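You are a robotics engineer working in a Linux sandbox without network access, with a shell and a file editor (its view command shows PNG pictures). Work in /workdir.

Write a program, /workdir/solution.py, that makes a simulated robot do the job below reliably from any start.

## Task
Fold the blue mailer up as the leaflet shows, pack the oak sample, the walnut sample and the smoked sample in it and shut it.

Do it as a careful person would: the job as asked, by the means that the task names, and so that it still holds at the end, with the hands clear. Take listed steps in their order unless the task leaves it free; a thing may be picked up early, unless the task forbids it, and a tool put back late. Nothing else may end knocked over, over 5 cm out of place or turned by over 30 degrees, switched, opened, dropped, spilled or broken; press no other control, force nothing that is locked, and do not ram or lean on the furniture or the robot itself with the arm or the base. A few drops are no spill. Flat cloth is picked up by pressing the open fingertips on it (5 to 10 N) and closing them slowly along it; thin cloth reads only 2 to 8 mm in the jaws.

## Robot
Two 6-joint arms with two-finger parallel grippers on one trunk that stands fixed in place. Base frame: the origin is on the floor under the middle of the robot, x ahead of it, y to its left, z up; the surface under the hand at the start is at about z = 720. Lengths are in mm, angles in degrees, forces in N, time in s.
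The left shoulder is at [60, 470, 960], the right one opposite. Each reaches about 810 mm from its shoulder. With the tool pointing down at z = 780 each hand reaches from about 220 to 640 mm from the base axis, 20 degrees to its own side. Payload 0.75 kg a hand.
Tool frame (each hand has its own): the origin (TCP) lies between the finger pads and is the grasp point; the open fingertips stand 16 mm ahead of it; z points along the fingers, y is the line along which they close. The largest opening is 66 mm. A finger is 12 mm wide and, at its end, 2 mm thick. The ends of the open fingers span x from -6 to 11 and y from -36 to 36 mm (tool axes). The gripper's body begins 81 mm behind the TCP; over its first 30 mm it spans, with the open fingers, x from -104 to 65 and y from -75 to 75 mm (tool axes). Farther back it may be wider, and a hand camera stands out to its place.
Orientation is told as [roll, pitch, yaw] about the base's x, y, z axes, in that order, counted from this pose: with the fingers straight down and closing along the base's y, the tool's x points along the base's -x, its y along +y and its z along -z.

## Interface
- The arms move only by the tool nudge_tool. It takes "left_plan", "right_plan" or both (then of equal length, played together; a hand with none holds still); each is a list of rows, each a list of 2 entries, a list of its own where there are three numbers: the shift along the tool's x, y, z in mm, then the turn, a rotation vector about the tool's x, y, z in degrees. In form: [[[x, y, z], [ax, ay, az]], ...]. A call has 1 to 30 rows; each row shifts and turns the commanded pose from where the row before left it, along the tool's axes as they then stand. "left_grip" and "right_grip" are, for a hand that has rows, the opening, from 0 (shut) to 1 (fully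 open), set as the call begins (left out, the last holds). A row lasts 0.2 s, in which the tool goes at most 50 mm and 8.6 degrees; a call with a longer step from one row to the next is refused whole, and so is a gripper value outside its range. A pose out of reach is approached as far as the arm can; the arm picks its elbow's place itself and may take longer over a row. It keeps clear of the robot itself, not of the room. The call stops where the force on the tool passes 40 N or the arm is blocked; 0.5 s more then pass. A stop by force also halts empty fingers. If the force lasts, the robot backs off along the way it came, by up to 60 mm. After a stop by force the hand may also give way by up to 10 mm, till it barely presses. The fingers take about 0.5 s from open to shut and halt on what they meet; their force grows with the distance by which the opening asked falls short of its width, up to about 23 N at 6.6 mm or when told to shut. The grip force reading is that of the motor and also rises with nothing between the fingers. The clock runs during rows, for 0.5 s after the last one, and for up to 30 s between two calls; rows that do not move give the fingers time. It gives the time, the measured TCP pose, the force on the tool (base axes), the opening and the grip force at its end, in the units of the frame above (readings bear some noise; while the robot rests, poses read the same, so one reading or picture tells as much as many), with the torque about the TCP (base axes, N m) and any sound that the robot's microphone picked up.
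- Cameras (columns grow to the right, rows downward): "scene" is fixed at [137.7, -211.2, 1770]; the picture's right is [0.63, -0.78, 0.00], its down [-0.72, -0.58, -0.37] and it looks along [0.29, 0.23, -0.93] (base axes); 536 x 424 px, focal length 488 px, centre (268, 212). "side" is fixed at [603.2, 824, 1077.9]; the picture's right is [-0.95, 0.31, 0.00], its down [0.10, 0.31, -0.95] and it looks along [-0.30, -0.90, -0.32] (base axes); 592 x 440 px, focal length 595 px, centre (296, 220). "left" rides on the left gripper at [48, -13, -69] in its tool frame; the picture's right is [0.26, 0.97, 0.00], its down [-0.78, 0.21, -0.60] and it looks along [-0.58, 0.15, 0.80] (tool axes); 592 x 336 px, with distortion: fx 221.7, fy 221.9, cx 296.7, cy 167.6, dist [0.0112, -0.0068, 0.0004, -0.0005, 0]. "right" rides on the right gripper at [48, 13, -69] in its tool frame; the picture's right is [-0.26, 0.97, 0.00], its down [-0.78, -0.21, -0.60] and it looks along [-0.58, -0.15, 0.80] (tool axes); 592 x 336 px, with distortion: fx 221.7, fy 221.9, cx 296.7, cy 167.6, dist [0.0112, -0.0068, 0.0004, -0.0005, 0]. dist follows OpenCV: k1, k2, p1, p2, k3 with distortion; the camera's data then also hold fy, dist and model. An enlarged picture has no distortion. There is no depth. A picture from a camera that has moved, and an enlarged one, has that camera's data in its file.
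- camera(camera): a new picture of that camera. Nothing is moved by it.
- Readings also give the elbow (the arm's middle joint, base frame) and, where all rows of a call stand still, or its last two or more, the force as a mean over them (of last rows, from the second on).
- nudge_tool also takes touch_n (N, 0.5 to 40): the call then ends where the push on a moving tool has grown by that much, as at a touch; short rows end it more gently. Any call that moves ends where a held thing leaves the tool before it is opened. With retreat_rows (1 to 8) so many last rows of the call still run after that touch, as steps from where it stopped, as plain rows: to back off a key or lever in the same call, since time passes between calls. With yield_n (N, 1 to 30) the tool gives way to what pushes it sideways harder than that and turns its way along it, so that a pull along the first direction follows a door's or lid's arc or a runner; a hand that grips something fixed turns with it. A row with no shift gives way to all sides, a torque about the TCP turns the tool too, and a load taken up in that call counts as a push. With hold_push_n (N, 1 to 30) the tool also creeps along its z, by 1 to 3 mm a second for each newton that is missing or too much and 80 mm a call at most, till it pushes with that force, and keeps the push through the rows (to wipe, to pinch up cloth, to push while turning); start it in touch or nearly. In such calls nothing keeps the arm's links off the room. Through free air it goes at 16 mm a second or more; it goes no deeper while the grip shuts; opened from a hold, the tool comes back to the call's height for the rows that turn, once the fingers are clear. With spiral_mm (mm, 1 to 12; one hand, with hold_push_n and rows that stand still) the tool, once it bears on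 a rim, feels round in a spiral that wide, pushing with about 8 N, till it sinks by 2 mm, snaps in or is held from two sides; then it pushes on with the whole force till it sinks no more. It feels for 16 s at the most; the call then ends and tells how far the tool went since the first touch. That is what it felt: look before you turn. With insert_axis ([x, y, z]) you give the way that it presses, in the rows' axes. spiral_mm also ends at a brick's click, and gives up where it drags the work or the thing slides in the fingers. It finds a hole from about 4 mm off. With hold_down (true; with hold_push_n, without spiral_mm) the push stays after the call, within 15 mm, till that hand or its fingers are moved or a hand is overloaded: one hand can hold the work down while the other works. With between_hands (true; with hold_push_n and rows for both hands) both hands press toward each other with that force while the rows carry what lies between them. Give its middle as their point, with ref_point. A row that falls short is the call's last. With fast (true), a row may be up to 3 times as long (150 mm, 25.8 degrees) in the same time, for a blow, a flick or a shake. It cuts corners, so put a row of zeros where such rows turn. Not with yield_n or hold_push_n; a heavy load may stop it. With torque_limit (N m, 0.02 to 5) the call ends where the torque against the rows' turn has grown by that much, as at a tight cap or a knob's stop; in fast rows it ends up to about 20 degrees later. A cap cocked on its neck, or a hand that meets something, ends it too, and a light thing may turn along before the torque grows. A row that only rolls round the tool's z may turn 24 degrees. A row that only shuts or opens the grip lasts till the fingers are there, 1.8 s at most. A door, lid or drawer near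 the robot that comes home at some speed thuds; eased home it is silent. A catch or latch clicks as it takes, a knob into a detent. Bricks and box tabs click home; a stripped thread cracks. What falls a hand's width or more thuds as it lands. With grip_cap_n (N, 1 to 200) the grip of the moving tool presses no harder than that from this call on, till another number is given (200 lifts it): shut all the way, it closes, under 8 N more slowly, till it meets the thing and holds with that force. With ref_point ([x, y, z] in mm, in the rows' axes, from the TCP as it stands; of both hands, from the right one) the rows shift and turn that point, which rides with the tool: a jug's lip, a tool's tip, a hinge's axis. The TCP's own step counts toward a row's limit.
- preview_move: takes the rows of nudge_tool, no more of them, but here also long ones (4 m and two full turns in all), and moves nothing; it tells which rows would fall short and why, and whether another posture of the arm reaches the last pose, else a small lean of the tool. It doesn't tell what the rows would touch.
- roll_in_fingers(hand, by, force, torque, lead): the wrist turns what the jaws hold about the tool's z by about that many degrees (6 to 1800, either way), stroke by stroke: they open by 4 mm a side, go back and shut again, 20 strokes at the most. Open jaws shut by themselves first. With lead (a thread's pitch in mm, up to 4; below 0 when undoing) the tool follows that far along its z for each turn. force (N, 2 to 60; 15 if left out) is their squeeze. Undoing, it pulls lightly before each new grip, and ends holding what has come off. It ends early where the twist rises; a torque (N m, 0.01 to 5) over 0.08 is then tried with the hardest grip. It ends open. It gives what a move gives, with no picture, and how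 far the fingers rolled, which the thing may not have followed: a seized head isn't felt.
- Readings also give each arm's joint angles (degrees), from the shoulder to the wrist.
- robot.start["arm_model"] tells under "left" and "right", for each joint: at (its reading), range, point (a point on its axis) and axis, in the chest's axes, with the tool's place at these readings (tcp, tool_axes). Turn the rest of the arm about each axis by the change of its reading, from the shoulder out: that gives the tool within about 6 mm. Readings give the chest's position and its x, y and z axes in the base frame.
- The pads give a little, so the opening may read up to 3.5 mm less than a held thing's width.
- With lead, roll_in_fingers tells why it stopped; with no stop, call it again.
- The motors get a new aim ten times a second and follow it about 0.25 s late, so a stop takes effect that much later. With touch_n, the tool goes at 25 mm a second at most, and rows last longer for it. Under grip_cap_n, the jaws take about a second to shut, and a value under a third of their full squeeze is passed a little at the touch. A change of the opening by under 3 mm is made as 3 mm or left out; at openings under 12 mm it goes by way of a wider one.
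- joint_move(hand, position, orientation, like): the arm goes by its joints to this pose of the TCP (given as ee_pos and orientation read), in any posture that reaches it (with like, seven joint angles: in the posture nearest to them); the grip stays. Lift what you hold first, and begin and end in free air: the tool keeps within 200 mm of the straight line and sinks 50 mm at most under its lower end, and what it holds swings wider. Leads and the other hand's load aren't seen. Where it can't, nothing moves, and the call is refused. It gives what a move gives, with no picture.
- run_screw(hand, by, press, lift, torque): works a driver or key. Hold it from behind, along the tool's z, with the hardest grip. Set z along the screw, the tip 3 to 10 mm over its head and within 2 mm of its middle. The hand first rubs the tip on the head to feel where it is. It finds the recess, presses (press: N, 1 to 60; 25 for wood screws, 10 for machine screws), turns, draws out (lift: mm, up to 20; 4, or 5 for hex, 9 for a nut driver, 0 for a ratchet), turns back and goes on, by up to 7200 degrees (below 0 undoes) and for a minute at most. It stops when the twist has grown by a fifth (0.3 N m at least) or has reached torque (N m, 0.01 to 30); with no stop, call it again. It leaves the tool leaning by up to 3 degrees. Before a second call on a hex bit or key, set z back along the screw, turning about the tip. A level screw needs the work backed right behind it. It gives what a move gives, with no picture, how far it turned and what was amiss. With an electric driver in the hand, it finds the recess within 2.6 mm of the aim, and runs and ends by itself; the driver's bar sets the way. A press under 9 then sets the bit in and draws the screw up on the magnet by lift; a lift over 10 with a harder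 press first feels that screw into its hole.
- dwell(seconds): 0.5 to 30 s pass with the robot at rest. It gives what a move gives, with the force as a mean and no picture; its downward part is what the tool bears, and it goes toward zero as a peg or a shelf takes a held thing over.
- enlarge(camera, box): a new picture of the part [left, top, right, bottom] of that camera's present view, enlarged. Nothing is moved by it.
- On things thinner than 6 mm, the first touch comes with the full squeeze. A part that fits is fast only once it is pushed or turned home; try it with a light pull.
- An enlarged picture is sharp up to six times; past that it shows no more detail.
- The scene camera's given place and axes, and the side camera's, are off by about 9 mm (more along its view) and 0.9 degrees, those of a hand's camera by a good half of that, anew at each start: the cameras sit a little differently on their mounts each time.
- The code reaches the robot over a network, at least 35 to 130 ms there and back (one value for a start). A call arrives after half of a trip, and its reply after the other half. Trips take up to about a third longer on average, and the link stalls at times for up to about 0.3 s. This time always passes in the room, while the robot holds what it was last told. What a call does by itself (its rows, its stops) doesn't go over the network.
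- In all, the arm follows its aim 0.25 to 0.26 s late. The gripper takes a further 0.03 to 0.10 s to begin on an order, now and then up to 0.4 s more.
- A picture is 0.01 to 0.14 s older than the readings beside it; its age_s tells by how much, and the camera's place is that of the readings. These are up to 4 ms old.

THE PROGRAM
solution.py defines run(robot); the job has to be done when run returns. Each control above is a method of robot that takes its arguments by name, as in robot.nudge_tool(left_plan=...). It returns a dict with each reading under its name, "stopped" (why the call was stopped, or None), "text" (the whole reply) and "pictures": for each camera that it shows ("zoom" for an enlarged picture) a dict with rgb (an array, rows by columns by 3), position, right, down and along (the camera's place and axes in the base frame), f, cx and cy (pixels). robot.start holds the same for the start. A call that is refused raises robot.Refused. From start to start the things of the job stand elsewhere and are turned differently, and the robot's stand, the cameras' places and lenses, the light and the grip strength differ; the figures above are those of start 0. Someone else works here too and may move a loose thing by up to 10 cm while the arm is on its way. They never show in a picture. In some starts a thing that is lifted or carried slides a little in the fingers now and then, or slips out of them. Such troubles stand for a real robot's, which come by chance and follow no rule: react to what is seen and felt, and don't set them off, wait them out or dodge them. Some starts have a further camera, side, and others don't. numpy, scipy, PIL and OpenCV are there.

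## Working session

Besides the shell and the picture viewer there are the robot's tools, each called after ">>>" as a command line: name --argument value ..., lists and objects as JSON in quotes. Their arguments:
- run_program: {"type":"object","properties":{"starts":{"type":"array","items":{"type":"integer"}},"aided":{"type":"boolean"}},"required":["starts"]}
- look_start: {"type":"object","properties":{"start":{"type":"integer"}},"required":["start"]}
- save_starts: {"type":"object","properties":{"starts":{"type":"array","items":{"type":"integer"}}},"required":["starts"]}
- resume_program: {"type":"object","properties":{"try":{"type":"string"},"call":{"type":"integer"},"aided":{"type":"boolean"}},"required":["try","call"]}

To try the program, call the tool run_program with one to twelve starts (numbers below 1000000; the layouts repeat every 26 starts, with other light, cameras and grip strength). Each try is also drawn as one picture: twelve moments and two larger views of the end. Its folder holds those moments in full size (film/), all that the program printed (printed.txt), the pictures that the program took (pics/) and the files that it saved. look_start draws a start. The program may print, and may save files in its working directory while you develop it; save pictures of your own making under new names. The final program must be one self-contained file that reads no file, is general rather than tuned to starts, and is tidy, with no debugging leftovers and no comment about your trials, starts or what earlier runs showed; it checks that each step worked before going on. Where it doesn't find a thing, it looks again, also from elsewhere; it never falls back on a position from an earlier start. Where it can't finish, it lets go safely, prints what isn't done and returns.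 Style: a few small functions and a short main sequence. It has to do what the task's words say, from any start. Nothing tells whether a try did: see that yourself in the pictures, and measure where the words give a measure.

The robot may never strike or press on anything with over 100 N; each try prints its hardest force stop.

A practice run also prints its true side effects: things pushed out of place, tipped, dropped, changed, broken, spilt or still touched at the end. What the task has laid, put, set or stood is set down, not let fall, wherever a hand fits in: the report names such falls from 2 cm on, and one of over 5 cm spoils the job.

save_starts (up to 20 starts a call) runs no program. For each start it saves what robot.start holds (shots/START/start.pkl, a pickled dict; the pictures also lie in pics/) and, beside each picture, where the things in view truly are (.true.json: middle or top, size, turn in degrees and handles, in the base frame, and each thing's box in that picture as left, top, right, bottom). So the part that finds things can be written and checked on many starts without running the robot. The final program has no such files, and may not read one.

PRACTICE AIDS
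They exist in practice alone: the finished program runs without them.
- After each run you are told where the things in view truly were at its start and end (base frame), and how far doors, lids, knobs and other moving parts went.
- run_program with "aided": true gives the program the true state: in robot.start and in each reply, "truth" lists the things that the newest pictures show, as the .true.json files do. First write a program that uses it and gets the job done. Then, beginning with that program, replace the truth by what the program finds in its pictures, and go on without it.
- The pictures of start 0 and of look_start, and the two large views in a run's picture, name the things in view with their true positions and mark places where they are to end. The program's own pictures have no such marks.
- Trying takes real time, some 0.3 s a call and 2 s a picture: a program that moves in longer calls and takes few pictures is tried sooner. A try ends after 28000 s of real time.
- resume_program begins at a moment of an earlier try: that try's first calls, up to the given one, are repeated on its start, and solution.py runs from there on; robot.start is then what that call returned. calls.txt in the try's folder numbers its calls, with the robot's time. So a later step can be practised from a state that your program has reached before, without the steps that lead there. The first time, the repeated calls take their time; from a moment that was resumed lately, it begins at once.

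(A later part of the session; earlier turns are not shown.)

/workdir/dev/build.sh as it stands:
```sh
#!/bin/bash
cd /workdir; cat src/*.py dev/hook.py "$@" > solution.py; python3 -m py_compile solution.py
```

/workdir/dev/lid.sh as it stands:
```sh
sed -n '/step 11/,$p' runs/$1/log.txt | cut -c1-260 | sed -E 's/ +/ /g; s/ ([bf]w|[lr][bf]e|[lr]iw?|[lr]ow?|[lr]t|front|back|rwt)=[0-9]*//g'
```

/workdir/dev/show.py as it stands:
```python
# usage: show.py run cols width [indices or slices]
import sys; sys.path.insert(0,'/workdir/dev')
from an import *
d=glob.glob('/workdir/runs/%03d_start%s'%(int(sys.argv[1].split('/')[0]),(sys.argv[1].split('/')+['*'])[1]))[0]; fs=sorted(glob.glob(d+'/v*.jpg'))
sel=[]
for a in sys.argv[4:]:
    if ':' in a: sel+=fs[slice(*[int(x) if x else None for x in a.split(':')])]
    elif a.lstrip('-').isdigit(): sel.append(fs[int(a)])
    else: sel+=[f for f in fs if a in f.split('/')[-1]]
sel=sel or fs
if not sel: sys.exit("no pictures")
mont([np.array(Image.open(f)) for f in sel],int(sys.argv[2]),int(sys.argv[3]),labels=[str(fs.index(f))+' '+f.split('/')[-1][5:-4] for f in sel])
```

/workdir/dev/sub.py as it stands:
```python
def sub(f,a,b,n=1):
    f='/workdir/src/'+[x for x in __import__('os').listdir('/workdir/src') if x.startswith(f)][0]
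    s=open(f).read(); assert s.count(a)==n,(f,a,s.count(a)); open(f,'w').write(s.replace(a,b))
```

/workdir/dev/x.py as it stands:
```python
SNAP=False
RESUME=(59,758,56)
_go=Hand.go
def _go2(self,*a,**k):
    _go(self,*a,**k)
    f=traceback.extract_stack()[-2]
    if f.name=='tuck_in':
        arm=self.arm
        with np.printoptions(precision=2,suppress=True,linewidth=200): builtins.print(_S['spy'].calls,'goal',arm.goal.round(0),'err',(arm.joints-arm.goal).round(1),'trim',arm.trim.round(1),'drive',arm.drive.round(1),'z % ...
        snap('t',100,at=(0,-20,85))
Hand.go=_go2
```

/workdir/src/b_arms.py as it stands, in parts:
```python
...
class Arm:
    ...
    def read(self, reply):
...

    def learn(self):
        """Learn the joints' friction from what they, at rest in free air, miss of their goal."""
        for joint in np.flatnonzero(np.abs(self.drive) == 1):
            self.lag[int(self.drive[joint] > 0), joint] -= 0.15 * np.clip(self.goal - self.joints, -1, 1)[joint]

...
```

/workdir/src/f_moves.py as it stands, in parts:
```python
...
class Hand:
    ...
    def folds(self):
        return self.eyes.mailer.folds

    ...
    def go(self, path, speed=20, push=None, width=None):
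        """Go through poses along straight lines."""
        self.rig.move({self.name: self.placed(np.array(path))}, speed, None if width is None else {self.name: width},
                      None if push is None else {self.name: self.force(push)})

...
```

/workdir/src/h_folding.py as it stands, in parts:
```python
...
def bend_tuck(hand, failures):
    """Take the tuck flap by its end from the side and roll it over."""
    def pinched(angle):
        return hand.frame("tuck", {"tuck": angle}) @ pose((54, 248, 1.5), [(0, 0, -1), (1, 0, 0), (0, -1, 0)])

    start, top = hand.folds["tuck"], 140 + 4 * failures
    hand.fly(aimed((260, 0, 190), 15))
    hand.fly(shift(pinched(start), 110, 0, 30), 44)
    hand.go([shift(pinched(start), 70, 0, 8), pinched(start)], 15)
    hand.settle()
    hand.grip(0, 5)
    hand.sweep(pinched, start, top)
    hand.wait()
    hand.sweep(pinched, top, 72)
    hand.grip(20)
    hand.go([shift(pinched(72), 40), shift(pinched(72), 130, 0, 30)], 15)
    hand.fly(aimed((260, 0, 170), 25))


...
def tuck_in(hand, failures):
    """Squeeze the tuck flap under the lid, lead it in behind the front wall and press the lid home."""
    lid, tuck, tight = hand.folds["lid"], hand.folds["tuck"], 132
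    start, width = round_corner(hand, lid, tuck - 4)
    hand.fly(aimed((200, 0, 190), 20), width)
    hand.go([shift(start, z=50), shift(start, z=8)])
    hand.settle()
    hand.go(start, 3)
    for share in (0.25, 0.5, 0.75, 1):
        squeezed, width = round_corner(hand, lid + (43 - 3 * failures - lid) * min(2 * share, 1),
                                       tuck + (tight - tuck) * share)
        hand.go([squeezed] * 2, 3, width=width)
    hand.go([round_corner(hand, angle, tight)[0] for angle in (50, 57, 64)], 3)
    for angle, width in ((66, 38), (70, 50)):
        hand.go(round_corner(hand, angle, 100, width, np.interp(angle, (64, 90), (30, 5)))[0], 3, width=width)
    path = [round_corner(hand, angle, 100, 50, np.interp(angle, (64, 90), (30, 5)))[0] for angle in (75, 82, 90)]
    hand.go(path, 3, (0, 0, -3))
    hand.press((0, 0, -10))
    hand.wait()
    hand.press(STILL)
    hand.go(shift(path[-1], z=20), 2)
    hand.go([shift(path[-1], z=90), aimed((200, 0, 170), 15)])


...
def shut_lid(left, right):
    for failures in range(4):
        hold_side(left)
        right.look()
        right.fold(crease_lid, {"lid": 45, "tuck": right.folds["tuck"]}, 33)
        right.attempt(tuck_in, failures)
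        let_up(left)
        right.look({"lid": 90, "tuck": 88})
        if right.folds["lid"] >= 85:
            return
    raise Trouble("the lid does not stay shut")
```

```bash
cd /workdir; sed -n '70,200p' dev/dry.py; sed -n '/^def hand_hulls/,/^def arm_hulls/p' src/*.py
```

```text
    return '>'.join(x.name for x in f[-2:])+'[%s]'%(_L[f[-1].lineno-1].strip()[:42])
Rig.send=send; Rig.take=lambda s,r:None; Eyes.view=Eyes.overview=lambda *a,**k:None
def follow(s,v,g,l,d):
    g=g[0]; s.mailer=g.bent({k:float(os.environ.get("EAR",-25)) for k,a in g.folds.items() if a==-25}); return True
_go=Hand.go
def go(s,path,speed=20,*a,**k):
    FLY[0]=traceback.extract_stack()[-2].name=='swing_flap' and s.at()[0,3]>150 and speed==15
    try: _go(s,path,speed,*a,**k)
    finally: FLY[0]=0
Hand.go=go
Eyes.follow=follow
M0=flat_pose(*T['blue mailer']['centre'][:2],T['blue mailer']['yaw'])
Eyes.sight=Eyes.find_fingertips=lambda *a:True
def cal(l,r):
    eyes.mailer=Mailer(M0); both_fly((l,r),ASIDE); print(sight_blank(l),sight_blank(r))
G['find_samples']=lambda v,w:{k:TOPS[k] for k in w if k in TOPS}
G['measure_sample']=lambda v,t,d:t; G['check_hold']=lambda h:None
G['bare_room']=lambda v,g:np.min([np.linalg.norm(g[...,None,:2]-c[0][::7,:2],axis=-1).min(-1) for c in CL.values()]+[np.linalg.norm(g[...,None,:2]-carry(t,SB[0])[::3,:2],axis=-1).min(-1) for t in TOPS.values()],axis=0)
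_pick,_sd=pick,set_down; HELD=[0]
def pk(h,top,grip):
    w=min(TOPS,key=lambda w:gap(TOPS[w],top)[0]); t=TOPS.pop(w); print('  pick',w,h.name,np.r_[top[:2,3],yaw_of(top)].round(),(turn_vector(grip@inverse(grasp(0,0)))).round()); HELD[0]=w,grip; _pick(h,top,grip)
def sd(h,tip):
    _sd(h,tip); t=tip@inverse(HELD[0][1]); print('  put',np.r_[t[:3,3],yaw_of(t)].round())
    if gap(t,eyes.mailer.place)[0]>70: TOPS[HELD[0][0]]=t
G['pick']=pk; G['set_down']=sd
_mv=Rig.move
def mv(s,*a,**k):
    try: _mv(s,*a,**k)
    except Trouble as e: print('!!!',where(),e); raise
Rig.move=mv
eyes=Eyes(Rig(Fake())); l,r=Hand('left',eyes),Hand('right',eyes); l.other,r.other=r,l; eyes.mailer=Mailer(M0)
STEPS[0]=('cal',cal)
if A>=7:
    eyes.mailer=Mailer(BENCH,{k:90 for k in list(PANELS)[1:] if k not in('lid','tuck','left wing','right wing')})
if A>=10: TOPS.clear()
if A>0: _q=print; print=lambda *a:None; both_fly((l,r),HOME); print=_q
for k,(n,f) in list(enumerate(STEPS))[A:B+1]:
    print('==',k,n,'%.0fs'%(ROWS[0]*.2+ROWS[1]*.7),ROWS[1])
    try: f(l,r)
    except Trouble as e: print('!!! TROUBLE',e); traceback.print_exc(limit=-4); break
print('end %.0fs'%(ROWS[0]*.2+ROWS[1]*.7),ROWS[1])
def hand_hulls(width):
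    """Convex parts of a hand, from its fingertips: the two fingers first."""
    fingers = [np.vstack([block((-6, 6), (0, 2), (0,)), block((-24, 25), (0, 27), (-50,)),
                          block((-30, 32), (3, 32), (-62, -97))]) * (1, side, 1) + (0, side * width / 2, 0)
               for side in (-1, 1)]
    return fingers + [block((-27, 27), (-75, 75), (-97, -122)), block((-30, 25), (-25, 25), (-122, -200)),
                      block((-108, -30), (-24, 24), (-105, -165)), block((27, 63), (-25, 25), (-72, -115))]


def arm_hulls(arm):
```

```bash
cd /workdir; python3 dev/dry.py 10 10 11 | sed -n '/== 11/,$p' | grep -v "tuck_in.*card"
```

```text
== 11 shutting the lid 199s 57
shut_lid>crease_lid[hand.sweep(behind, start, top, 5, lambda a] card -14 right cam/tuck
shut_lid>crease_lid[hand.sweep(behind, top, 30, 6)] card -15 right cam/tuck
end 304s 93
```

>>> resume_program --try "059_start56" --call 758 --aided true

```text
start 56: the program ran to its end; ended at 1826 s after 66 calls; force stops 0; side effects: none; picture: runs/065_start56/film.png
truly, at the start (base frame, mm): blue mailer middle [311.0, -6.0, 721.0], turned -100.0 degrees; oak sample middle [375.0, 255.0, 728.0], turned 140.0 degrees; blue mailer inside top [315.0, -6.0, 723.0], turned -100.0 degrees; walnut sample middle [494.0, 227.0, 728.0], turned 91.0 degrees; smoked sample middle [617.0, -228.0, 728.0], turned -7.0 degrees; blue mailer left inner wall middle [344.0, 177.0, 721.0], turned to -0.0 degrees (shut 90.0, open 0.0); blue mailer left wall top middle [338.0, 145.0, 721.0], turned to -0.0 degrees (shut 90.0, open 0.0); six-sided core middle [458.0, 485.0, 798.0], turned -90.0 degrees; steel collar middle [373.0, 420.0, 725.0], turned 180.0 degrees; blue mailer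 left outer wall middle [332.0, 111.0, 721.0], turned to -0.0 degrees (shut 90.0, open 0.0); blue mailer left back ear middle [409.0, 86.0, 721.0], turned to 0.0 degrees (shut 90.0, open 0.0); brass wing nut middle [298.0, 418.0, 730.0], turned -20.0 degrees; blue mailer left lid wing middle [489.0, 63.0, 721.0], turned to 0.0 degrees (shut 90.0, open 0.0); blue mailer left front ear middle [251.0, 114.0, 721.0], turned to -0.0 degrees (shut 90.0, open 0.0); peg block middle [458.0, 485.0, 740.0], turned -90.0 degrees; end disc middle [373.0, 490.0, 726.0], turned -180.0 degrees
truly, at the end (base frame, mm): blue mailer middle [372.0, -5.0, 721.0], turned -92.0 degrees; smoked sample middle [375.0, -6.0, 747.0], turned 0.0 degrees; blue mailer right wall top middle [369.0, -90.0, 783.0], turned to 81.0 degrees (shut 90.0, open 0.0); blue mailer left wall top middle [375.0, 80.0, 783.0], turned to 90.3 degrees (shut 90.0, open 0.0); blue mailer right outer wall middle [369.0, -93.0, 752.0], turned to 89.6 degrees (shut 90.0, open 0.0); blue mailer left outer wall middle [375.0, 84.0, 752.0], turned to 89.5 degrees (shut 90.0, open 0.0); blue mailer left front ear middle [346.0, 81.0, 751.0], turned to 89.4 degrees (shut 90.0, open 0.0); blue mailer right front ear middle [339.0, -89.0, 751.0], turned to 89.5 degrees (shut 90.0, open 0.0); blue mailer right inner wall middle [369.0, -86.0, 754.0], turned to 98.3 degrees (shut 90.0, open 0.0); blue mailer right lid wing middle [370.0, -82.0, 758.0], turned to 90.0 degrees (shut 90.0, open 0.0); blue mailer left inner wall middle [375.0, 77.0, 753.0], turned to 89.0 degrees (shut 90.0, open 0.0); blue mailer left lid wing middle [376.0, 72.0, 758.0], turned to 89.8 degrees (shut 90.0, open 0.0); steel collar middle [373.0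, 420.0, 725.0], turned 180.0 degrees; brass wing nut middle [298.0, 418.0, 730.0], turned -20.0 degrees; six-sided core middle [458.0, 485.0, 798.0], turned -90.0 degrees; blue mailer lid middle [372.0, -5.0, 780.0], turned to 91.4 degrees (shut 90.0, open 0.0)
truly, parts that move: blue mailer left inner wall turns from 90 (shut) to 0 (open) degrees: -0 at the start, -0 to 98 on the way, 89 at the end; blue mailer left wall top turns from 90 (shut) to 0 (open) degrees: -0 at the start, -0 to 90.3 on the way, 90.3 at the end; blue mailer left outer wall turns from 90 (shut) to 0 (open) degrees: -0 at the start, -0 to 90.4 on the way, 89.5 at the end; blue mailer left back ear turns from 90 (shut) to 0 (open) degrees: 0 at the start, 0 to 0 on the way, 0 at the end; blue mailer left lid wing turns from 90 (shut) to 0 (open) degrees: 0 at the start, 0 to 89.9 on the way, 89.8 at the end; blue mailer left front ear turns from 90 (shut) to 0 (open) degrees: -0 at the start, -0 to 89.5 on the way, 89.4 at the end; blue mailer right lid wing turns from 90 (shut) to 0 (open) degrees: 90.1 at the start, 90 to 90.1 on the way, 90 at the end; blue mailer right wall top turns from 90 (shut) to 0 (open) degrees: 80.8 at the start, 80.8 to 81 on the way, 81 at the end
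The mailer is folded, packed and shut.
```

```bash
cd /workdir; dev/lid.sh 065_start56; python3 dev/show.py 065/56 4 480 _t.j
```

```text
== #758 t1694 real 0 step 11 shutting the lid
#765 t1705 look ok E(382,-1,-90.2) tuck=68 lw=91 rw=90 | 450/536 0.7s
 T(373,-3,-89.0 tilt 0) llw=90 lwt=85 tf=69
#765 t1705 right crease_lid 0
 hold err [ 2.7 3. -5. ] F [-2.9 -6.8 3.2]
#778 t1746 look ok E(375,-2,-94.3) lid=43 tuck=68 lw=91 rw=87 | 451/565 4.2s lid 155/174 tuck 32/36
 T(366,-5,-93.0 tilt 0) llw=90 lwt=89 lid=44 rlw=90 tf=69
#778 t1746 right tuck_in 0
780 goal [ 55. 38. 73. 14. 59. -36.] err [ 0.3 0.4 -0.8 -0.3 0. 0.2] trim [ 0. -0. 0. 0. 0. 0.] drive [ 1. 1. 1. 1. -1. -1.] z -0.0 w 51
#781 snap t T(366,-5,-93.0 tilt 0) llw=90 lwt=90 lid=44 rlw=90 tf=69
787 goal [ 55. 38. 74. 14. 58. -36.] err [-0.1 -0.2 -0.3 0.1 -0.3 -0.3] trim [-0.1 -0.7 0. 0. 0. 0. ] drive [-1. 1. 1. 1. -1. -1.] z 4.0 w 51
#788 snap t T(366,-5,-93.0 tilt 0) llw=90 lwt=90 lid=44 rlw=90 tf=69
789 goal [ 58. 35. 80. 2. 48. -29.] err [ 0.4 1. -0.5 -0.2 -0.1 0.4] trim [-0. -0. 0. 0. 0. 0.] drive [ 1. -1. 1. -1. -1. 1.] z -6.2 w 43
#790 snap t T(366,-5,-93.0 tilt 0) llw=90 lwt=90 lid=51 rlw=90 tf=85
791 goal [ 61. 34. 84. -9. 41. -21.] err [ 0.5 1.1 -0.9 -0.2 0.4 0.3] trim [-0. -0. 0. 0. 0. 0.] drive [ 1. -1. 1. -1. -1. 1.] z -6.1 w 37
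#792 snap t T(366,-5,-93.0 tilt 0) llw=90 lwt=90 lid=53 rlw=90 tf=100
793 goal [ 63. 33. 88. -23. 37. -10.] err [ 0.7 0.9 -0.5 -0.1 -0. 0.3] trim [-0. -0. 0. 0. 0. 0.] drive [ 1. -1. 1. -1. -1. 1.] z -5.7 w 28
#794 snap t T(367,-5,-93.0 tilt 0) llw=90 lwt=90 lid=53 rlw=90 tf=112
 #795 stopped in row 7 (right hand): the held thing left the tool; the commanded pose is now the measured one
 #796 stopped in row 4 (right hand): the held thing left the tool; the commanded pose is now the measured one
797 goal [ 67. 33. 91. -43. 35. 8.] err [ 0.6 -0.3 0.3 -0. -0.6 0.2] trim [0. 0. 0. 0. 0. 0.] drive [-1. 1. -1. 1. 1. 1.] z 1.8 w 23
#798 snap t T(371,-4,-92.0 tilt 0) llw=90 lwt=90 lid=50 rlw=90 tf=113
799 goal [ 75. 40. 97. -87. 44. 50.] err [ 0.6 -0.7 0.2 -0.3 -0.2 -0. ] trim [0. 0. 0. 0. 0. 0.] drive [ 1. 1. 1. -1. 1. 1.] z 5.6 w 23
#800 snap t T(371,-4,-92.0 tilt 0) llw=90 lwt=90 lid=66 rlw=90 tf=111
801 goal [ 68. 35. 93. -42. 32. 11.] err [-0.2 -0.3 0.4 -0.5 -0.4 -0.3] trim [0. 0. 0. 0. 0. 0.] drive [-1. -1. -1. 1. -1. -1.] z 1.6 w 38
#802 snap t T(372,-5,-92.0 tilt 0) llw=90 lwt=90 lid=68 rlw=90 tf=104
803 goal [ 68. 35. 93. -34. 32. 5.] err [-0.4 -0.6 0.6 -0.4 -0.6 -0.5] trim [0. 0. 0. 0. 0. 0.] drive [-1. 1. -1. 1. -1. -1.] z 3.6 w 51
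#804 snap t T(372,-5,-92.0 tilt 0) llw=90 lwt=90 lid=69 rlw=90 tf=103
805 goal [ 61. 39. 86. 3. 39. -28.] err [-0.3 -0.4 0.9 0.2 -0.1 -1.2] trim [0. 0. 0. 0. 0. 0.] drive [-1. 1. -1. 1. 1. -1.] z -1.0 w 50
#806 snap t T(372,-5,-92.0 tilt 0) llw=90 lwt=90 lid=92 rlw=90 tf=88
 hold err [ 4.8 0.4 -1.4] F [-0.7 -1.3 14.2]
810 goal [ 61. 37. 85. 3. 41. -27.] err [-0.3 0.5 0.3 -0.3 0.1 -0.3] trim [0. 0. 0. 0. 0. 0.] drive [-1. -1. -1. -1. 1. 1.] z -6.6 w 50
#811 snap t T(372,-5,-92.0 tilt 0) llw=90 lwt=90 lid=91 rlw=90 tf=88
812 goal [ 37. 9. 110. 12. 53. -55.] err [-0.1 -0.1 0.3 0.6 -0.2 -0.9] trim [0. 0. 0. 0. 0. 0.] drive [-1. -1. 1. 1. 1. -1.] z -0.4 w 50
#813 snap t T(372,-5,-92.0 tilt 0) llw=90 lwt=90 lid=91 rlw=90 tf=88
#824 t1826 look ok E(380,-1,-92.8) lid=86 tuck=88 lw=91 rw=87 | 587/702 4.2s lid 167/184 tuck 38/46
 T(372,-5,-92.0 tilt 0) llw=90 lwt=90 rlw=90
PRINT The mailer is folded, packed and shut.
== end #824 t1826 real 94
```

View /workdir/dev/a.png

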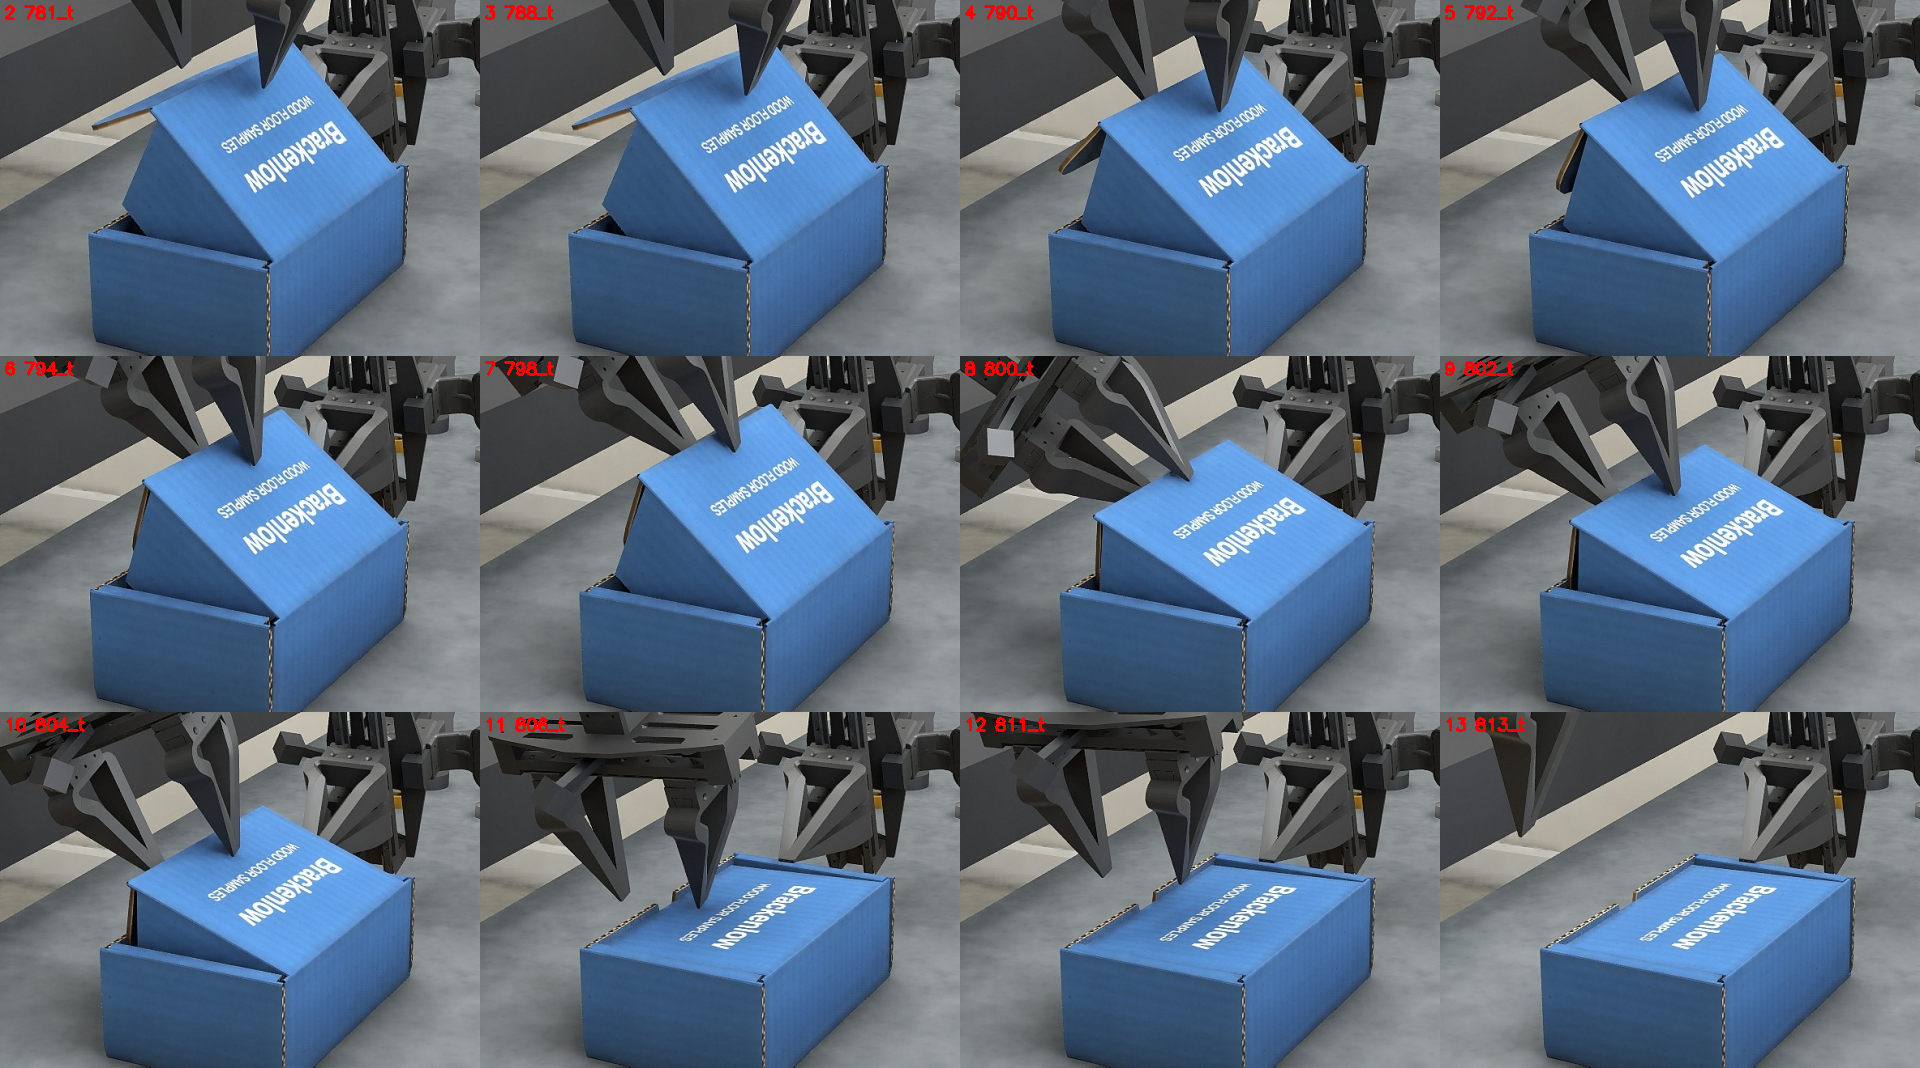

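```bash
cd /workdir; cat > dev/s1.py <<'E'
exec(open('/workdir/dev/sub.py').read())
sub('b','''    def learn(self):''','''    def learn(self, gain=0.15):''')
sub('b','''-= 0.15 * np.clip(self.goal''','''-= gain * np.clip(self.goal''')
sub('h','''hand.folds["tuck"], 132''','''hand.folds["tuck"], 140''')
sub('h','''    for share in (0.25, 0.5, 0.75, 1):''','''    for share, gain in ((0.08, 0.8), (0.25, 0.5), (0.5, 0), (0.75, 0), (1, 0)):''')
sub('h','''        hand.go([squeezed] * 2, 3, width=width)
''','''        hand.go([squeezed] * 2, 3, width=width)
        hand.arm.learn(gain)
''')
sub('h','''right.folds["lid"] >= 85''','''right.folds["lid"] >= 83''')
E
python3 dev/s1.py; dev/build.sh dev/x.py
```

```text
(no output)
```

>>> resume_program --try "059_start56" --call 758 --aided true

```text
start 56: the program ran to its end; ended at 2127 s after 233 calls; force stops 0; side effects: none; picture: runs/066_start56/film.png
truly, at the start (base frame, mm): blue mailer middle [311.0, -6.0, 721.0], turned -100.0 degrees; oak sample middle [375.0, 255.0, 728.0], turned 140.0 degrees; blue mailer inside top [315.0, -6.0, 723.0], turned -100.0 degrees; walnut sample middle [494.0, 227.0, 728.0], turned 91.0 degrees; smoked sample middle [617.0, -228.0, 728.0], turned -7.0 degrees; blue mailer left inner wall middle [344.0, 177.0, 721.0], turned to -0.0 degrees (shut 90.0, open 0.0); blue mailer left wall top middle [338.0, 145.0, 721.0], turned to -0.0 degrees (shut 90.0, open 0.0); six-sided core middle [458.0, 485.0, 798.0], turned -90.0 degrees; steel collar middle [373.0, 420.0, 725.0], turned 180.0 degrees; blue mailer left outer wall middle [332.0, 111.0, 721.0], turned to -0.0 degrees (shut 90.0, open 0.0); blue mailer left back ear middle [409.0, 86.0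, 721.0], turned to 0.0 degrees (shut 90.0, open 0.0); brass wing nut middle [298.0, 418.0, 730.0], turned -20.0 degrees; blue mailer left lid wing middle [489.0, 63.0, 721.0], turned to 0.0 degrees (shut 90.0, open 0.0); blue mailer left front ear middle [251.0, 114.0, 721.0], turned to -0.0 degrees (shut 90.0, open 0.0); peg block middle [458.0, 485.0, 740.0], turned -90.0 degrees; end disc middle [373.0, 490.0, 726.0], turned -180.0 degrees
truly, at the end (base frame, mm): blue mailer middle [450.0, 5.0, 721.0], turned -77.0 degrees; blue mailer inside top [453.0, 5.0, 723.0], turned -77.0 degrees; smoked sample middle [446.0, 3.0, 747.0], turned 15.0 degrees; blue mailer left wall top middle [430.0, 88.0, 783.0], turned to 85.8 degrees (shut 90.0, open 0.0); blue mailer left lid wing middle [429.0, 79.0, 792.0], turned to 89.6 degrees (shut 90.0, open 0.0); blue mailer left outer wall middle [429.0, 91.0, 752.0], turned to 89.6 degrees (shut 90.0, open 0.0); blue mailer left front ear middle [402.0, 81.0, 750.0], turned to 89.4 degrees (shut 90.0, open 0.0); blue mailer left inner wall middle [431.0, 84.0, 753.0], turned to 93.5 degrees (shut 90.0, open 0.0); brass wing nut middle [298.0, 418.0, 730.0], turned -20.0 degrees; steel collar middle [373.0, 420.0, 725.0], turned 180.0 degrees; blue mailer right lid wing middle [464.0, -71.0, 792.0], turned to 89.8 degrees (shut 90.0, open 0.0); blue mailer right front ear middle [441.0, -85.0, 750.0], turned to 89.5 degrees (shut 90.0, open 0.0); blue mailer right wall top middle [469.0, -78.0, 783.0], turned to 81.8 degrees (shut 90.0, open 0.0); blue mailer right outer wall middle [470.0, -82.0, 752.0], turned to 89.6 degrees (shut 90.0, open 0.0); blue mailer right inner wall middle [468.0, -75.0, 754.0], turned to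 97.5 degrees (shut 90.0, open 0.0); blue mailer tuck flap middle [393.0, -9.0, 835.0], turned to 41.1 degrees (shut 90.0, open 0.0)
truly, parts that move: blue mailer left inner wall turns from 90 (shut) to 0 (open) degrees: -0 at the start, -0 to 98 on the way, 93.5 at the end; blue mailer left wall top turns from 90 (shut) to 0 (open) degrees: -0 at the start, -0 to 85.8 on the way, 85.8 at the end; blue mailer left outer wall turns from 90 (shut) to 0 (open) degrees: -0 at the start, -0 to 90.4 on the way, 89.6 at the end; blue mailer left back ear turns from 90 (shut) to 0 (open) degrees: 0 at the start, 0 to 0 on the way, 0 at the end; blue mailer left lid wing turns from 90 (shut) to 0 (open) degrees: 0 at the start, 0 to 89.9 on the way, 89.6 at the end; blue mailer left front ear turns from 90 (shut) to 0 (open) degrees: -0 at the start, -0 to 89.6 on the way, 89.4 at the end; blue mailer right lid wing turns from 90 (shut) to 0 (open) degrees: 90.1 at the start, 89.8 to 90.1 on the way, 89.8 at the end; blue mailer right wall top turns from 90 (shut) to 0 (open) degrees: 80.8 at the start, 80.8 to 81.8 on the way, 81.8 at the end
Stopped, because the lid does not stay shut. Not done: shutting the lid
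```

```bash
cd /workdir; dev/lid.sh 066_start56 | sed -e 's/trim.*drive//; s/llw=90//; s/rlw=90//'
```

```text
== #758 t1694 real 0 step 11 shutting the lid
#769 t1709 look ok E(382,-1,-90.2) tuck=68 lw=91 rw=90 | 450/537 0.8s
 T(373,-3,-89.0 tilt 0)  lwt=81 tf=69
#769 t1709 right crease_lid 0
 hold err [ 2.3 3.4 -4.4] F [-2.6 -6.5 4.2]
#782 t1750 look ok E(374,-1,-94.6) lid=37 tuck=70 lw=91 rw=87 | 415/572 4.7s lid 131/150 tuck 24/38
 T(365,-5,-94.0 tilt 0)  lwt=84 lid=44  tf=69
#782 t1750 right tuck_in 0
784 goal [ 53. 40. 68. 18. 65. -37.] err [ 0.1 0.5 -0.7 -0.1 -0.2 0.2]  [ 1. 1. 1. 1. -1. -1.] z -0.8 w 51
#785 snap t T(365,-5,-94.0 tilt 0)  lwt=84 lid=44  tf=69
791 goal [ 53. 40. 69. 18. 64. -38.] err [-0.1 -0. -0.8 0. 0.2 -0.1]  [-1. 1. 1. 1. -1. -1.] z 5.0 w 51
#792 snap t T(365,-5,-94.0 tilt 0)  lwt=84 lid=44  tf=69
793 goal [ 55. 38. 74. 13. 57. -35.] err [ 0.1 1.2 -0.9 -0.2 0.1 0.3]  [ 1. -1. 1. -1. -1. 1.] z -6.6 w 47
#794 snap t T(365,-5,-94.0 tilt 0)  lwt=84 lid=49  tf=72
795 goal [ 58. 35. 79. 4. 49. -30.] err [ 0.3 0.2 0. -0. -0. -0.1]  [ 1. -1. 1. -1. -1. 1.] z -2.2 w 42
#796 snap t T(365,-5,-94.0 tilt 0)  lwt=85 lid=51  tf=77
797 goal [ 62. 34. 86. -14. 40. -16.] err [ 0.3 -0. -0. 0.4 0.1 -0.5]  [ 1. -1. 1. -1. -1. 1.] z 0.3 w 35
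#798 snap t T(365,-5,-94.0 tilt 0)  lwt=85 lid=53  tf=97
799 goal [ 65. 33. 89. -29. 36. -4.] err [ 0.6 -0. -0.1 0.2 0.2 -0.1]  [ 1. -1. 1. -1. -1. 1.] z 0.6 w 27
#800 snap t T(367,-5,-93.0 tilt 0)  lwt=85 lid=53  tf=109
 #801 stopped in row 4 (right hand): the held thing left the tool; the commanded pose is now the measured one
802 goal [ 69. 34. 93. -58. 36. 21.] err [ 0.7 -0.7 0.8 0.4 -0. -0.9]  [ 1. 1. 1. -1. 1. 1.] z 2.1 w 19
#803 snap t T(382,-4,-90.0 tilt 0)  lwt=85 lid=56  tf=89
804 goal [ 77. 42. 97. -93. 50. 55.] err [ 0.5 -0.9 1.1 -0.1 -0.3 -0.8]  [ 1. 1. 1. -1. 1. 1.] z 2.7 w 19
#805 snap t T(382,-4,-90.0 tilt 0)  lwt=85 lid=71  tf=89
806 goal [ 69. 35. 93. -42. 33. 11.] err [-0.1 -0.9 0.3 0.1 -0.2 -0.9]  [-1. -1. -1. 1. -1. -1.] z 7.7 w 38
#807 snap t T(382,-4,-90.0 tilt 0)  lwt=85 lid=66  tf=72
808 goal [ 68. 35. 93. -35. 32. 5.] err [-0.3 -0.7 0.4 -0.2 -0.5 -0.7]  [-1. 1. -1. 1. -1. -1.] z 5.0 w 51
#809 snap t T(382,-4,-90.0 tilt 0)  lwt=85 lid=70  tf=72
810 goal [ 61. 39. 86. 3. 39. -27.] err [-0.3 -1.1 0.5 0.2 0.8 -0.7]  [-1. 1. -1. 1. 1. -1.] z 6.7 w 50
#811 snap t T(382,-4,-90.0 tilt 0)  lwt=85 lid=86  tf=46
 hold err [3.2 1.5 5.3] F [-5.6 -9.1 19.3]
815 goal [ 61. 37. 85. 3. 41. -27.] err [-0.4 -0.8 0.2 -0.3 -0. -0.3]  [-1. -1. -1. -1. 1. 1.] z 6.1 w 51
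#816 snap t T(382,-4,-90.0 tilt 0)  lwt=85 lid=74  tf=53
817 goal [ 37. 9. 111. 12. 53. -54.] err [-0. -1.2 1.2 0.7 -0.2 -0.9]  [-1. -1. 1. 1. 1. -1.] z 2.7 w 50
#818 snap t T(382,-4,-90.0 tilt 0)  lwt=85 lid=53  tf=53
#829 t1830 look ok E(391,-0,-90.2) lid=53 tuck=54 lw=92 rw=86 | 483/633 4.4s lid 172/193 tuck 85/95
 T(382,-4,-90.0 tilt 0)  lwt=85  tf=53
#836 t1846 look ok E(392,-3,-90.4) lid=50 tuck=54 lw=90 rw=89 | 337/451 0.7s
 T(382,-4,-90.0 tilt 0)  lwt=85 lid=53  tf=53
#836 t1846 right tuck_in 1
838 goal [ 54. 39. 73. 15. 59. -41.] err [-0.3 -0.4 0.9 0.2 -0.3 -0.7]  [ 1. 1. 1. 1. -1. -1.] z -1.0 w 54
#839 snap t T(382,-4,-89.0 tilt 0)  lwt=85 lid=53  tf=53
844 goal [ 54. 40. 73. 15. 58. -41.] err [ 0.1 -0.4 0.7 0. -0.2 -0.6]  [ 1. 1. 1. 1. -1. -1.] z 0.2 w 54
#845 snap t T(382,-4,-89.0 tilt 0)  lwt=85 lid=54  tf=53
846 goal [ 55. 38. 77. 10. 53. -39.] err [-0.2 -0.5 0.6 0.2 0.1 -0.8]  [ 1. -1. 1. -1. -1. 1.] z 1.6 w 51
#847 snap t T(382,-4,-89.0 tilt 0)  lwt=85 lid=54  tf=57
848 goal [ 57. 36. 79. 5. 48. -36.] err [ 0. -0.2 0.2 0.1 0. -0.1]  [ 1. -1. 1. -1. -1. 1.] z 1.0 w 47
#849 snap t T(382,-4,-89.0 tilt 0)  lwt=85 lid=54  tf=64
850 goal [ 58. 35. 82. -2. 43. -32.] err [ 0.4 -0.1 0. 0.2 0.4 0.1]  [ 1. -1. 1. -1. -1. 1.] z 0.9 w 39
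#851 snap t T(382,-4,-89.0 tilt 0)  lwt=85 lid=53  tf=80
852 goal [ 61. 33. 87. -19. 35. -18.] err [ 0.4 -0.5 0.4 0.6 -0.2 -0.4]  [ 1. -1. 1. -1. -1. 1.] z 2.0 w 29
#853 snap t T(384,-4,-88.0 tilt 0)  lwt=85 lid=52  tf=101
 #854 stopped in row 10 (right hand): the held thing left the tool; the commanded pose is now the measured one
855 goal [ 66. 33. 93. -55. 31. 13.] err [ 0.7 -0.5 0.2 -0.3 0.1 0.3]  [-1. 1. -1. -1. 1. 1.] z 4.0 w 20
#856 snap t T(402,-2,-84.0 tilt 0)  lwt=85 lid=55  tf=81
857 goal [ 74. 42. 100. -103. 48. 60.] err [-0.2 -0.8 0.2 0.1 -0.3 -0.5]  [ 1. 1. 1. -1. 1. 1.] z 5.0 w 20
#858 snap t T(410,-3,-83.0 tilt 0)  lwt=85 lid=71  tf=76
859 goal [ 66. 35. 94. -40. 29. 3.] err [ 0.1 -0.4 0.2 0.4 0.1 -1.2]  [-1. -1. -1. 1. 1. -1.] z 2.0 w 38
#860 snap t T(411,-2,-84.0 tilt 0)  lwt=85 lid=70  tf=68
861 goal [ 65. 35. 93. -31. 29. -4.] err [ 0.1 -0.6 0.4 -0. 0.4 -0.9]  [-1. 1. -1. 1. 1. -1.] z 2.8 w 50
#862 snap t T(416,-2,-84.0 tilt 0)  lwt=85 lid=68  tf=68
863 goal [ 59. 40. 85. 7. 40. -36.] err [ 0.2 -0.1 0.6 -0.2 0.6 -0.5]  [-1. 1. -1. 1. 1. -1.] z -3.2 w 50
#864 snap t T(417,-2,-84.0 tilt 0)  lwt=85 lid=80  tf=71
 hold err [ 9.5 -7.3 -15.6] F [-0.3 0.7 2.9]
868 goal [ 59. 38. 84. 6. 42. -36.] err [ 0.1 -0.3 0.4 -0.4 0.1 0.1]  [-1. -1. -1. -1. 1. 1.] z 0.2 w 50
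#869 snap t T(427,1,-86.0 tilt 0)  lwt=85 lid=61  tf=75
870 goal [ 34. 14. 104. 13. 57. -62.] err [-0.2 -0.5 0.4 0.7 -0.2 -0.9]  [-1. -1. 1. 1. 1. -1.] z 2.3 w 50
#871 snap t T(427,1,-86.0 tilt 0)  lwt=85 lid=53  tf=67
#882 t1922 look ok E(436,2,-85.7) lid=51 tuck=69 lw=92 rw=88 | 565/704 4.1s lid 152/176 tuck 114/132
 T(427,-1,-86.0 tilt 0)  lwt=85  tf=67
#888 t1937 look ok E(435,-0,-86.0) lid=53 tuck=69 lw=89 rw=90 | 371/428 0.3s
 T(427,-1,-86.0 tilt 0)  lwt=85 lid=53  tf=67
#888 t1937 right tuck_in 2
890 goal [ 52. 41. 69. 9. 55. -46.] err [-0.1 -0.3 -0.2 0.1 0.2 -0.5]  [ 1. 1. 1. 1. -1. -1.] z 3.8 w 51
#891 snap t T(427,-1,-86.0 tilt 0)  lwt=85 lid=53  tf=67
893 goal [ 52. 42. 70. 9. 54. -46.] err [-0.1 -0.2 0. 0.2 -0.2 -0.4]  [ 1. 1. 1. 1. -1. -1.] z 2.1 w 51
#894 snap t T(427,-1,-86.0 tilt 0)  lwt=85 lid=53  tf=67
895 goal [ 53. 41. 72. 6. 51. -45.] err [ 0.1 0.2 -0.2 -0.2 0.1 0.3]  [ 1. -1. 1. -1. -1. 1.] z -1.3 w 47
#896 snap t T(427,-1,-86.0 tilt 0)  lwt=85 lid=54  tf=73
897 goal [ 53. 41. 71. 5. 51. -45.] err [ 0.3 0.1 -0.2 0.3 0.1 0.1]  [-1. -1. -1. -1. -0.9 1. ] z -0.1 w 43
#898 snap t T(427,-1,-86.0 tilt 0)  lwt=85 lid=53  tf=76
899 goal [ 52. 41. 68. 4. 52. -45.] err [ 0.5 0.1 -0.2 0.1 0.8 -0.4]  [-1. 1. -1. -1. 1. -1.] z -0.9 w 35
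#900 snap t T(427,-1,-85.0 tilt 0)  lwt=85 lid=47  tf=91
901 goal [ 54. 39. 75. -4. 43. -40.] err [ 0.4 -0.4 0.2 0.4 0.2 -0.3]  [ 1. -1. 1. -1. -1. 1.] z 2.3 w 25
#902 snap t T(428,-1,-85.0 tilt 0)  lwt=85 lid=46  tf=110
 #903 stopped in row 6 (right hand): the held thing left the tool; the commanded pose is now the measured one
904 goal [ 57. 36. 84. -28. 30. -21.] err [ 0.3 -0.6 0.3 1.3 -0.3 -1.3]  [ 1. -0.7 1. -1. -1. 1. ] z 4.5 w 20
#905 snap t T(448,4,-77.0 tilt 0)  lwt=85 lid=51  tf=81
906 goal [ 67. 42. 98. -110. 38. 58.] err [ 0.1 -0.5 0.2 0.2 -0.4 -0.3]  [ 1. 1. 1. -1. 1. 1.] z 2.0 w 20
#907 snap t T(449,4,-77.0 tilt 0)  lwt=85 lid=72  tf=82
908 goal [ 60. 37. 89. -28. 27. -16.] err [-0.2 -0.7 0.6 -0.2 -0.1 -0.2]  [-1. 1. -1. 1. 1. -1.] z 3.3 w 39
#909 snap t T(449,4,-77.0 tilt 0)  lwt=85 lid=70  tf=68
910 goal [ 59. 38. 88. -20. 28. -23.] err [-0.4 -0.5 0.3 0.1 0.1 -0.3]  [-1. 1. -1. 1. 1. -1.] z 3.1 w 50
#911 snap t T(449,4,-77.0 tilt 0)  lwt=85 lid=73  tf=68
912 goal [ 54. 44. 76. 10. 46. -47.] err [-0.5 -1. 0.5 -0. 0.6 -0.3]  [-1. 1. -1. 1. 1. -1.] z 6.4 w 49
#913 snap t T(449,4,-77.0 tilt 0)  lwt=85 lid=86  tf=45
 hold err [4.6 1.6 5. ] F [-4.7 -4.1 19. ]
917 goal [ 54. 42. 75. 9. 48. -46.] err [-0.6 -0.6 0.2 0. 0.2 -0.6]  [-1. -1. -1. -1. 1. 1.] z 4.0 w 50
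#918 snap t T(449,4,-77.0 tilt 0)  lwt=85 lid=76  tf=51
919 goal [ 30. 23. 89. 13. 64. -69.] err [-0.3 -0.4 0.5 0.8 0.1 -0.4]  [-1. -1. 1. 1. 1. -1.] z 1.7 w 50
#920 snap t T(449,4,-77.0 tilt 0)  lwt=85 lid=54  tf=51
#931 t2012 look ok E(458,7,-77.3) lid=53 tuck=54 lw=90 rw=89 | 672/791 4.1s lid 154/176 tuck 154/160
 T(449,4,-77.0 tilt 0)  lwt=85  tf=51
#937 t2027 look ok E(457,5,-77.4) lid=53 tuck=53 lw=88 rw=90 | 339/399 0.4s
 T(449,4,-77.0 tilt 0)  lwt=85 lid=54  tf=51
#937 t2027 right tuck_in 3
939 goal [ 48. 52. 48. 16. 76. -57.] err [-0.1 0.4 -1. 0.2 0.4 -0. ]  [ 1. 1. 1. 1. -1. -1.] z 1.9 w 55
#940 snap t T(449,4,-77.0 tilt 0)  lwt=85 lid=54  tf=51
944 goal [ 48. 52. 49. 16. 75. -57.] err [-0. -0. -0.4 0.2 0. -0.1]  [ 1. 1. 1. 1. -1. -1.] z 2.6 w 55
#945 snap t T(449,4,-77.0 tilt 0)  lwt=85 lid=54  tf=51
946 goal [ 48. 50. 54. 14. 69. -58.] err [-0.3 0. 0.1 -0.1 -0.1 -0.4]  [ 1. -1. 1. -1. -1. -1.] z -0.9 w 52
#947 snap t T(449,4,-77.0 tilt 0)  lwt=85 lid=55  tf=56
948 goal [ 48. 49. 54. 13. 67. -58.] err [-0. 0.3 -0.2 0.1 0.3 -0.3]  [ 1. -1. -0.3 -1. -1. -1. ] z -1.9 w 48
#949 snap t T(449,4,-77.0 tilt 0)  lwt=85 lid=54  tf=60
950 goal [ 48. 50. 51. 11. 68. -58.] err [-0.3 0. -0.2 0. 0.8 -0.3]  [-1. 1. -1. -1. 0.8 -1. ] z 0.6 w 39
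#951 snap t T(449,4,-77.0 tilt 0)  lwt=85 lid=54  tf=63
952 goal [ 50. 44. 64. 6. 52. -57.] err [-0.1 0.1 -0.3 -0.2 0.1 0.3]  [ 1. -1. 1. -1. -1. 1.] z 1.0 w 29
#953 snap t T(449,4,-77.0 tilt 0)  lwt=86 lid=54  tf=63
954 goal [ 53. 39. 78. -9. 31. -48.] err [-0.2 -0.4 0.4 0.6 -0.2 -0.7]  [ 1. -1. 1. -1. -1. 1.] z 1.8 w 21
#955 snap t T(449,4,-77.0 tilt 0)  lwt=86 lid=54  tf=63
956 goal [ 62. 41. 100. -129. 32. 68.] err [-0. -0.5 0. 0.4 -0.6 -0.4]  [ 1. 1. 1. -1. 1. 1.] z 3.5 w 20
#957 snap t T(449,4,-77.0 tilt 0)  lwt=86 lid=80  tf=63
958 goal [ 55. 38. 87. -13. 24. -42.] err [-0.1 -0.6 0.7 0.1 -0. 0.2]  [-1. 1. -1. 1. 1. -1.] z 1.7 w 38
#959 snap t T(449,4,-77.0 tilt 0)  lwt=86 lid=78  tf=58
960 goal [ 55. 39. 86. -6. 27. -47.] err [-0.1 -0.3 0.3 0.5 0.3 -0.4]  [-1. 1. -1. 1. 1. -1.] z 1.4 w 50
#961 snap t T(449,4,-77.0 tilt 0)  lwt=86 lid=73  tf=62
962 goal [ 51. 47. 70. 13. 51. -59.] err [-0.4 -0.8 0. 0.3 0.8 -0.2]  [-1. 1. -1. 1. 1. -1.] z 7.1 w 49
#963 snap t T(449,4,-77.0 tilt 0)  lwt=86 lid=88  tf=38
 hold err [2.6 2.2 5.7] F [-3.7 -4.4 18.6]
967 goal [ 51. 45. 69. 12. 53. -59.] err [-0.4 -0.2 0. 0.1 0.2 -0. ]  [-1. -1. -1. -1. 1. 1.] z 1.9 w 51
#968 snap t T(449,5,-77.0 tilt 0)  lwt=86 lid=76  tf=39
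969 goal [ 28. 34. 71. 13. 74. -78.] err [-0.4 0.2 0.3 0.6 -0.1 -0. ]  [-1. 1. -1. -1. 1. -1.] z -3.3 w 50
#970 snap t T(449,5,-77.0 tilt 0)  lwt=86 lid=55  tf=41
#981 t2107 look ok E(459,7,-77.0) lid=54 tuck=43 lw=89 rw=90 | 682/815 4.0s lid 143/174 tuck 172/176
 T(450,5,-77.0 tilt 0)  lwt=86  tf=41
PRINT Stopped, because the lid does not stay shut. Not done: shutting the lid
== end #991 t2127 real 271
```

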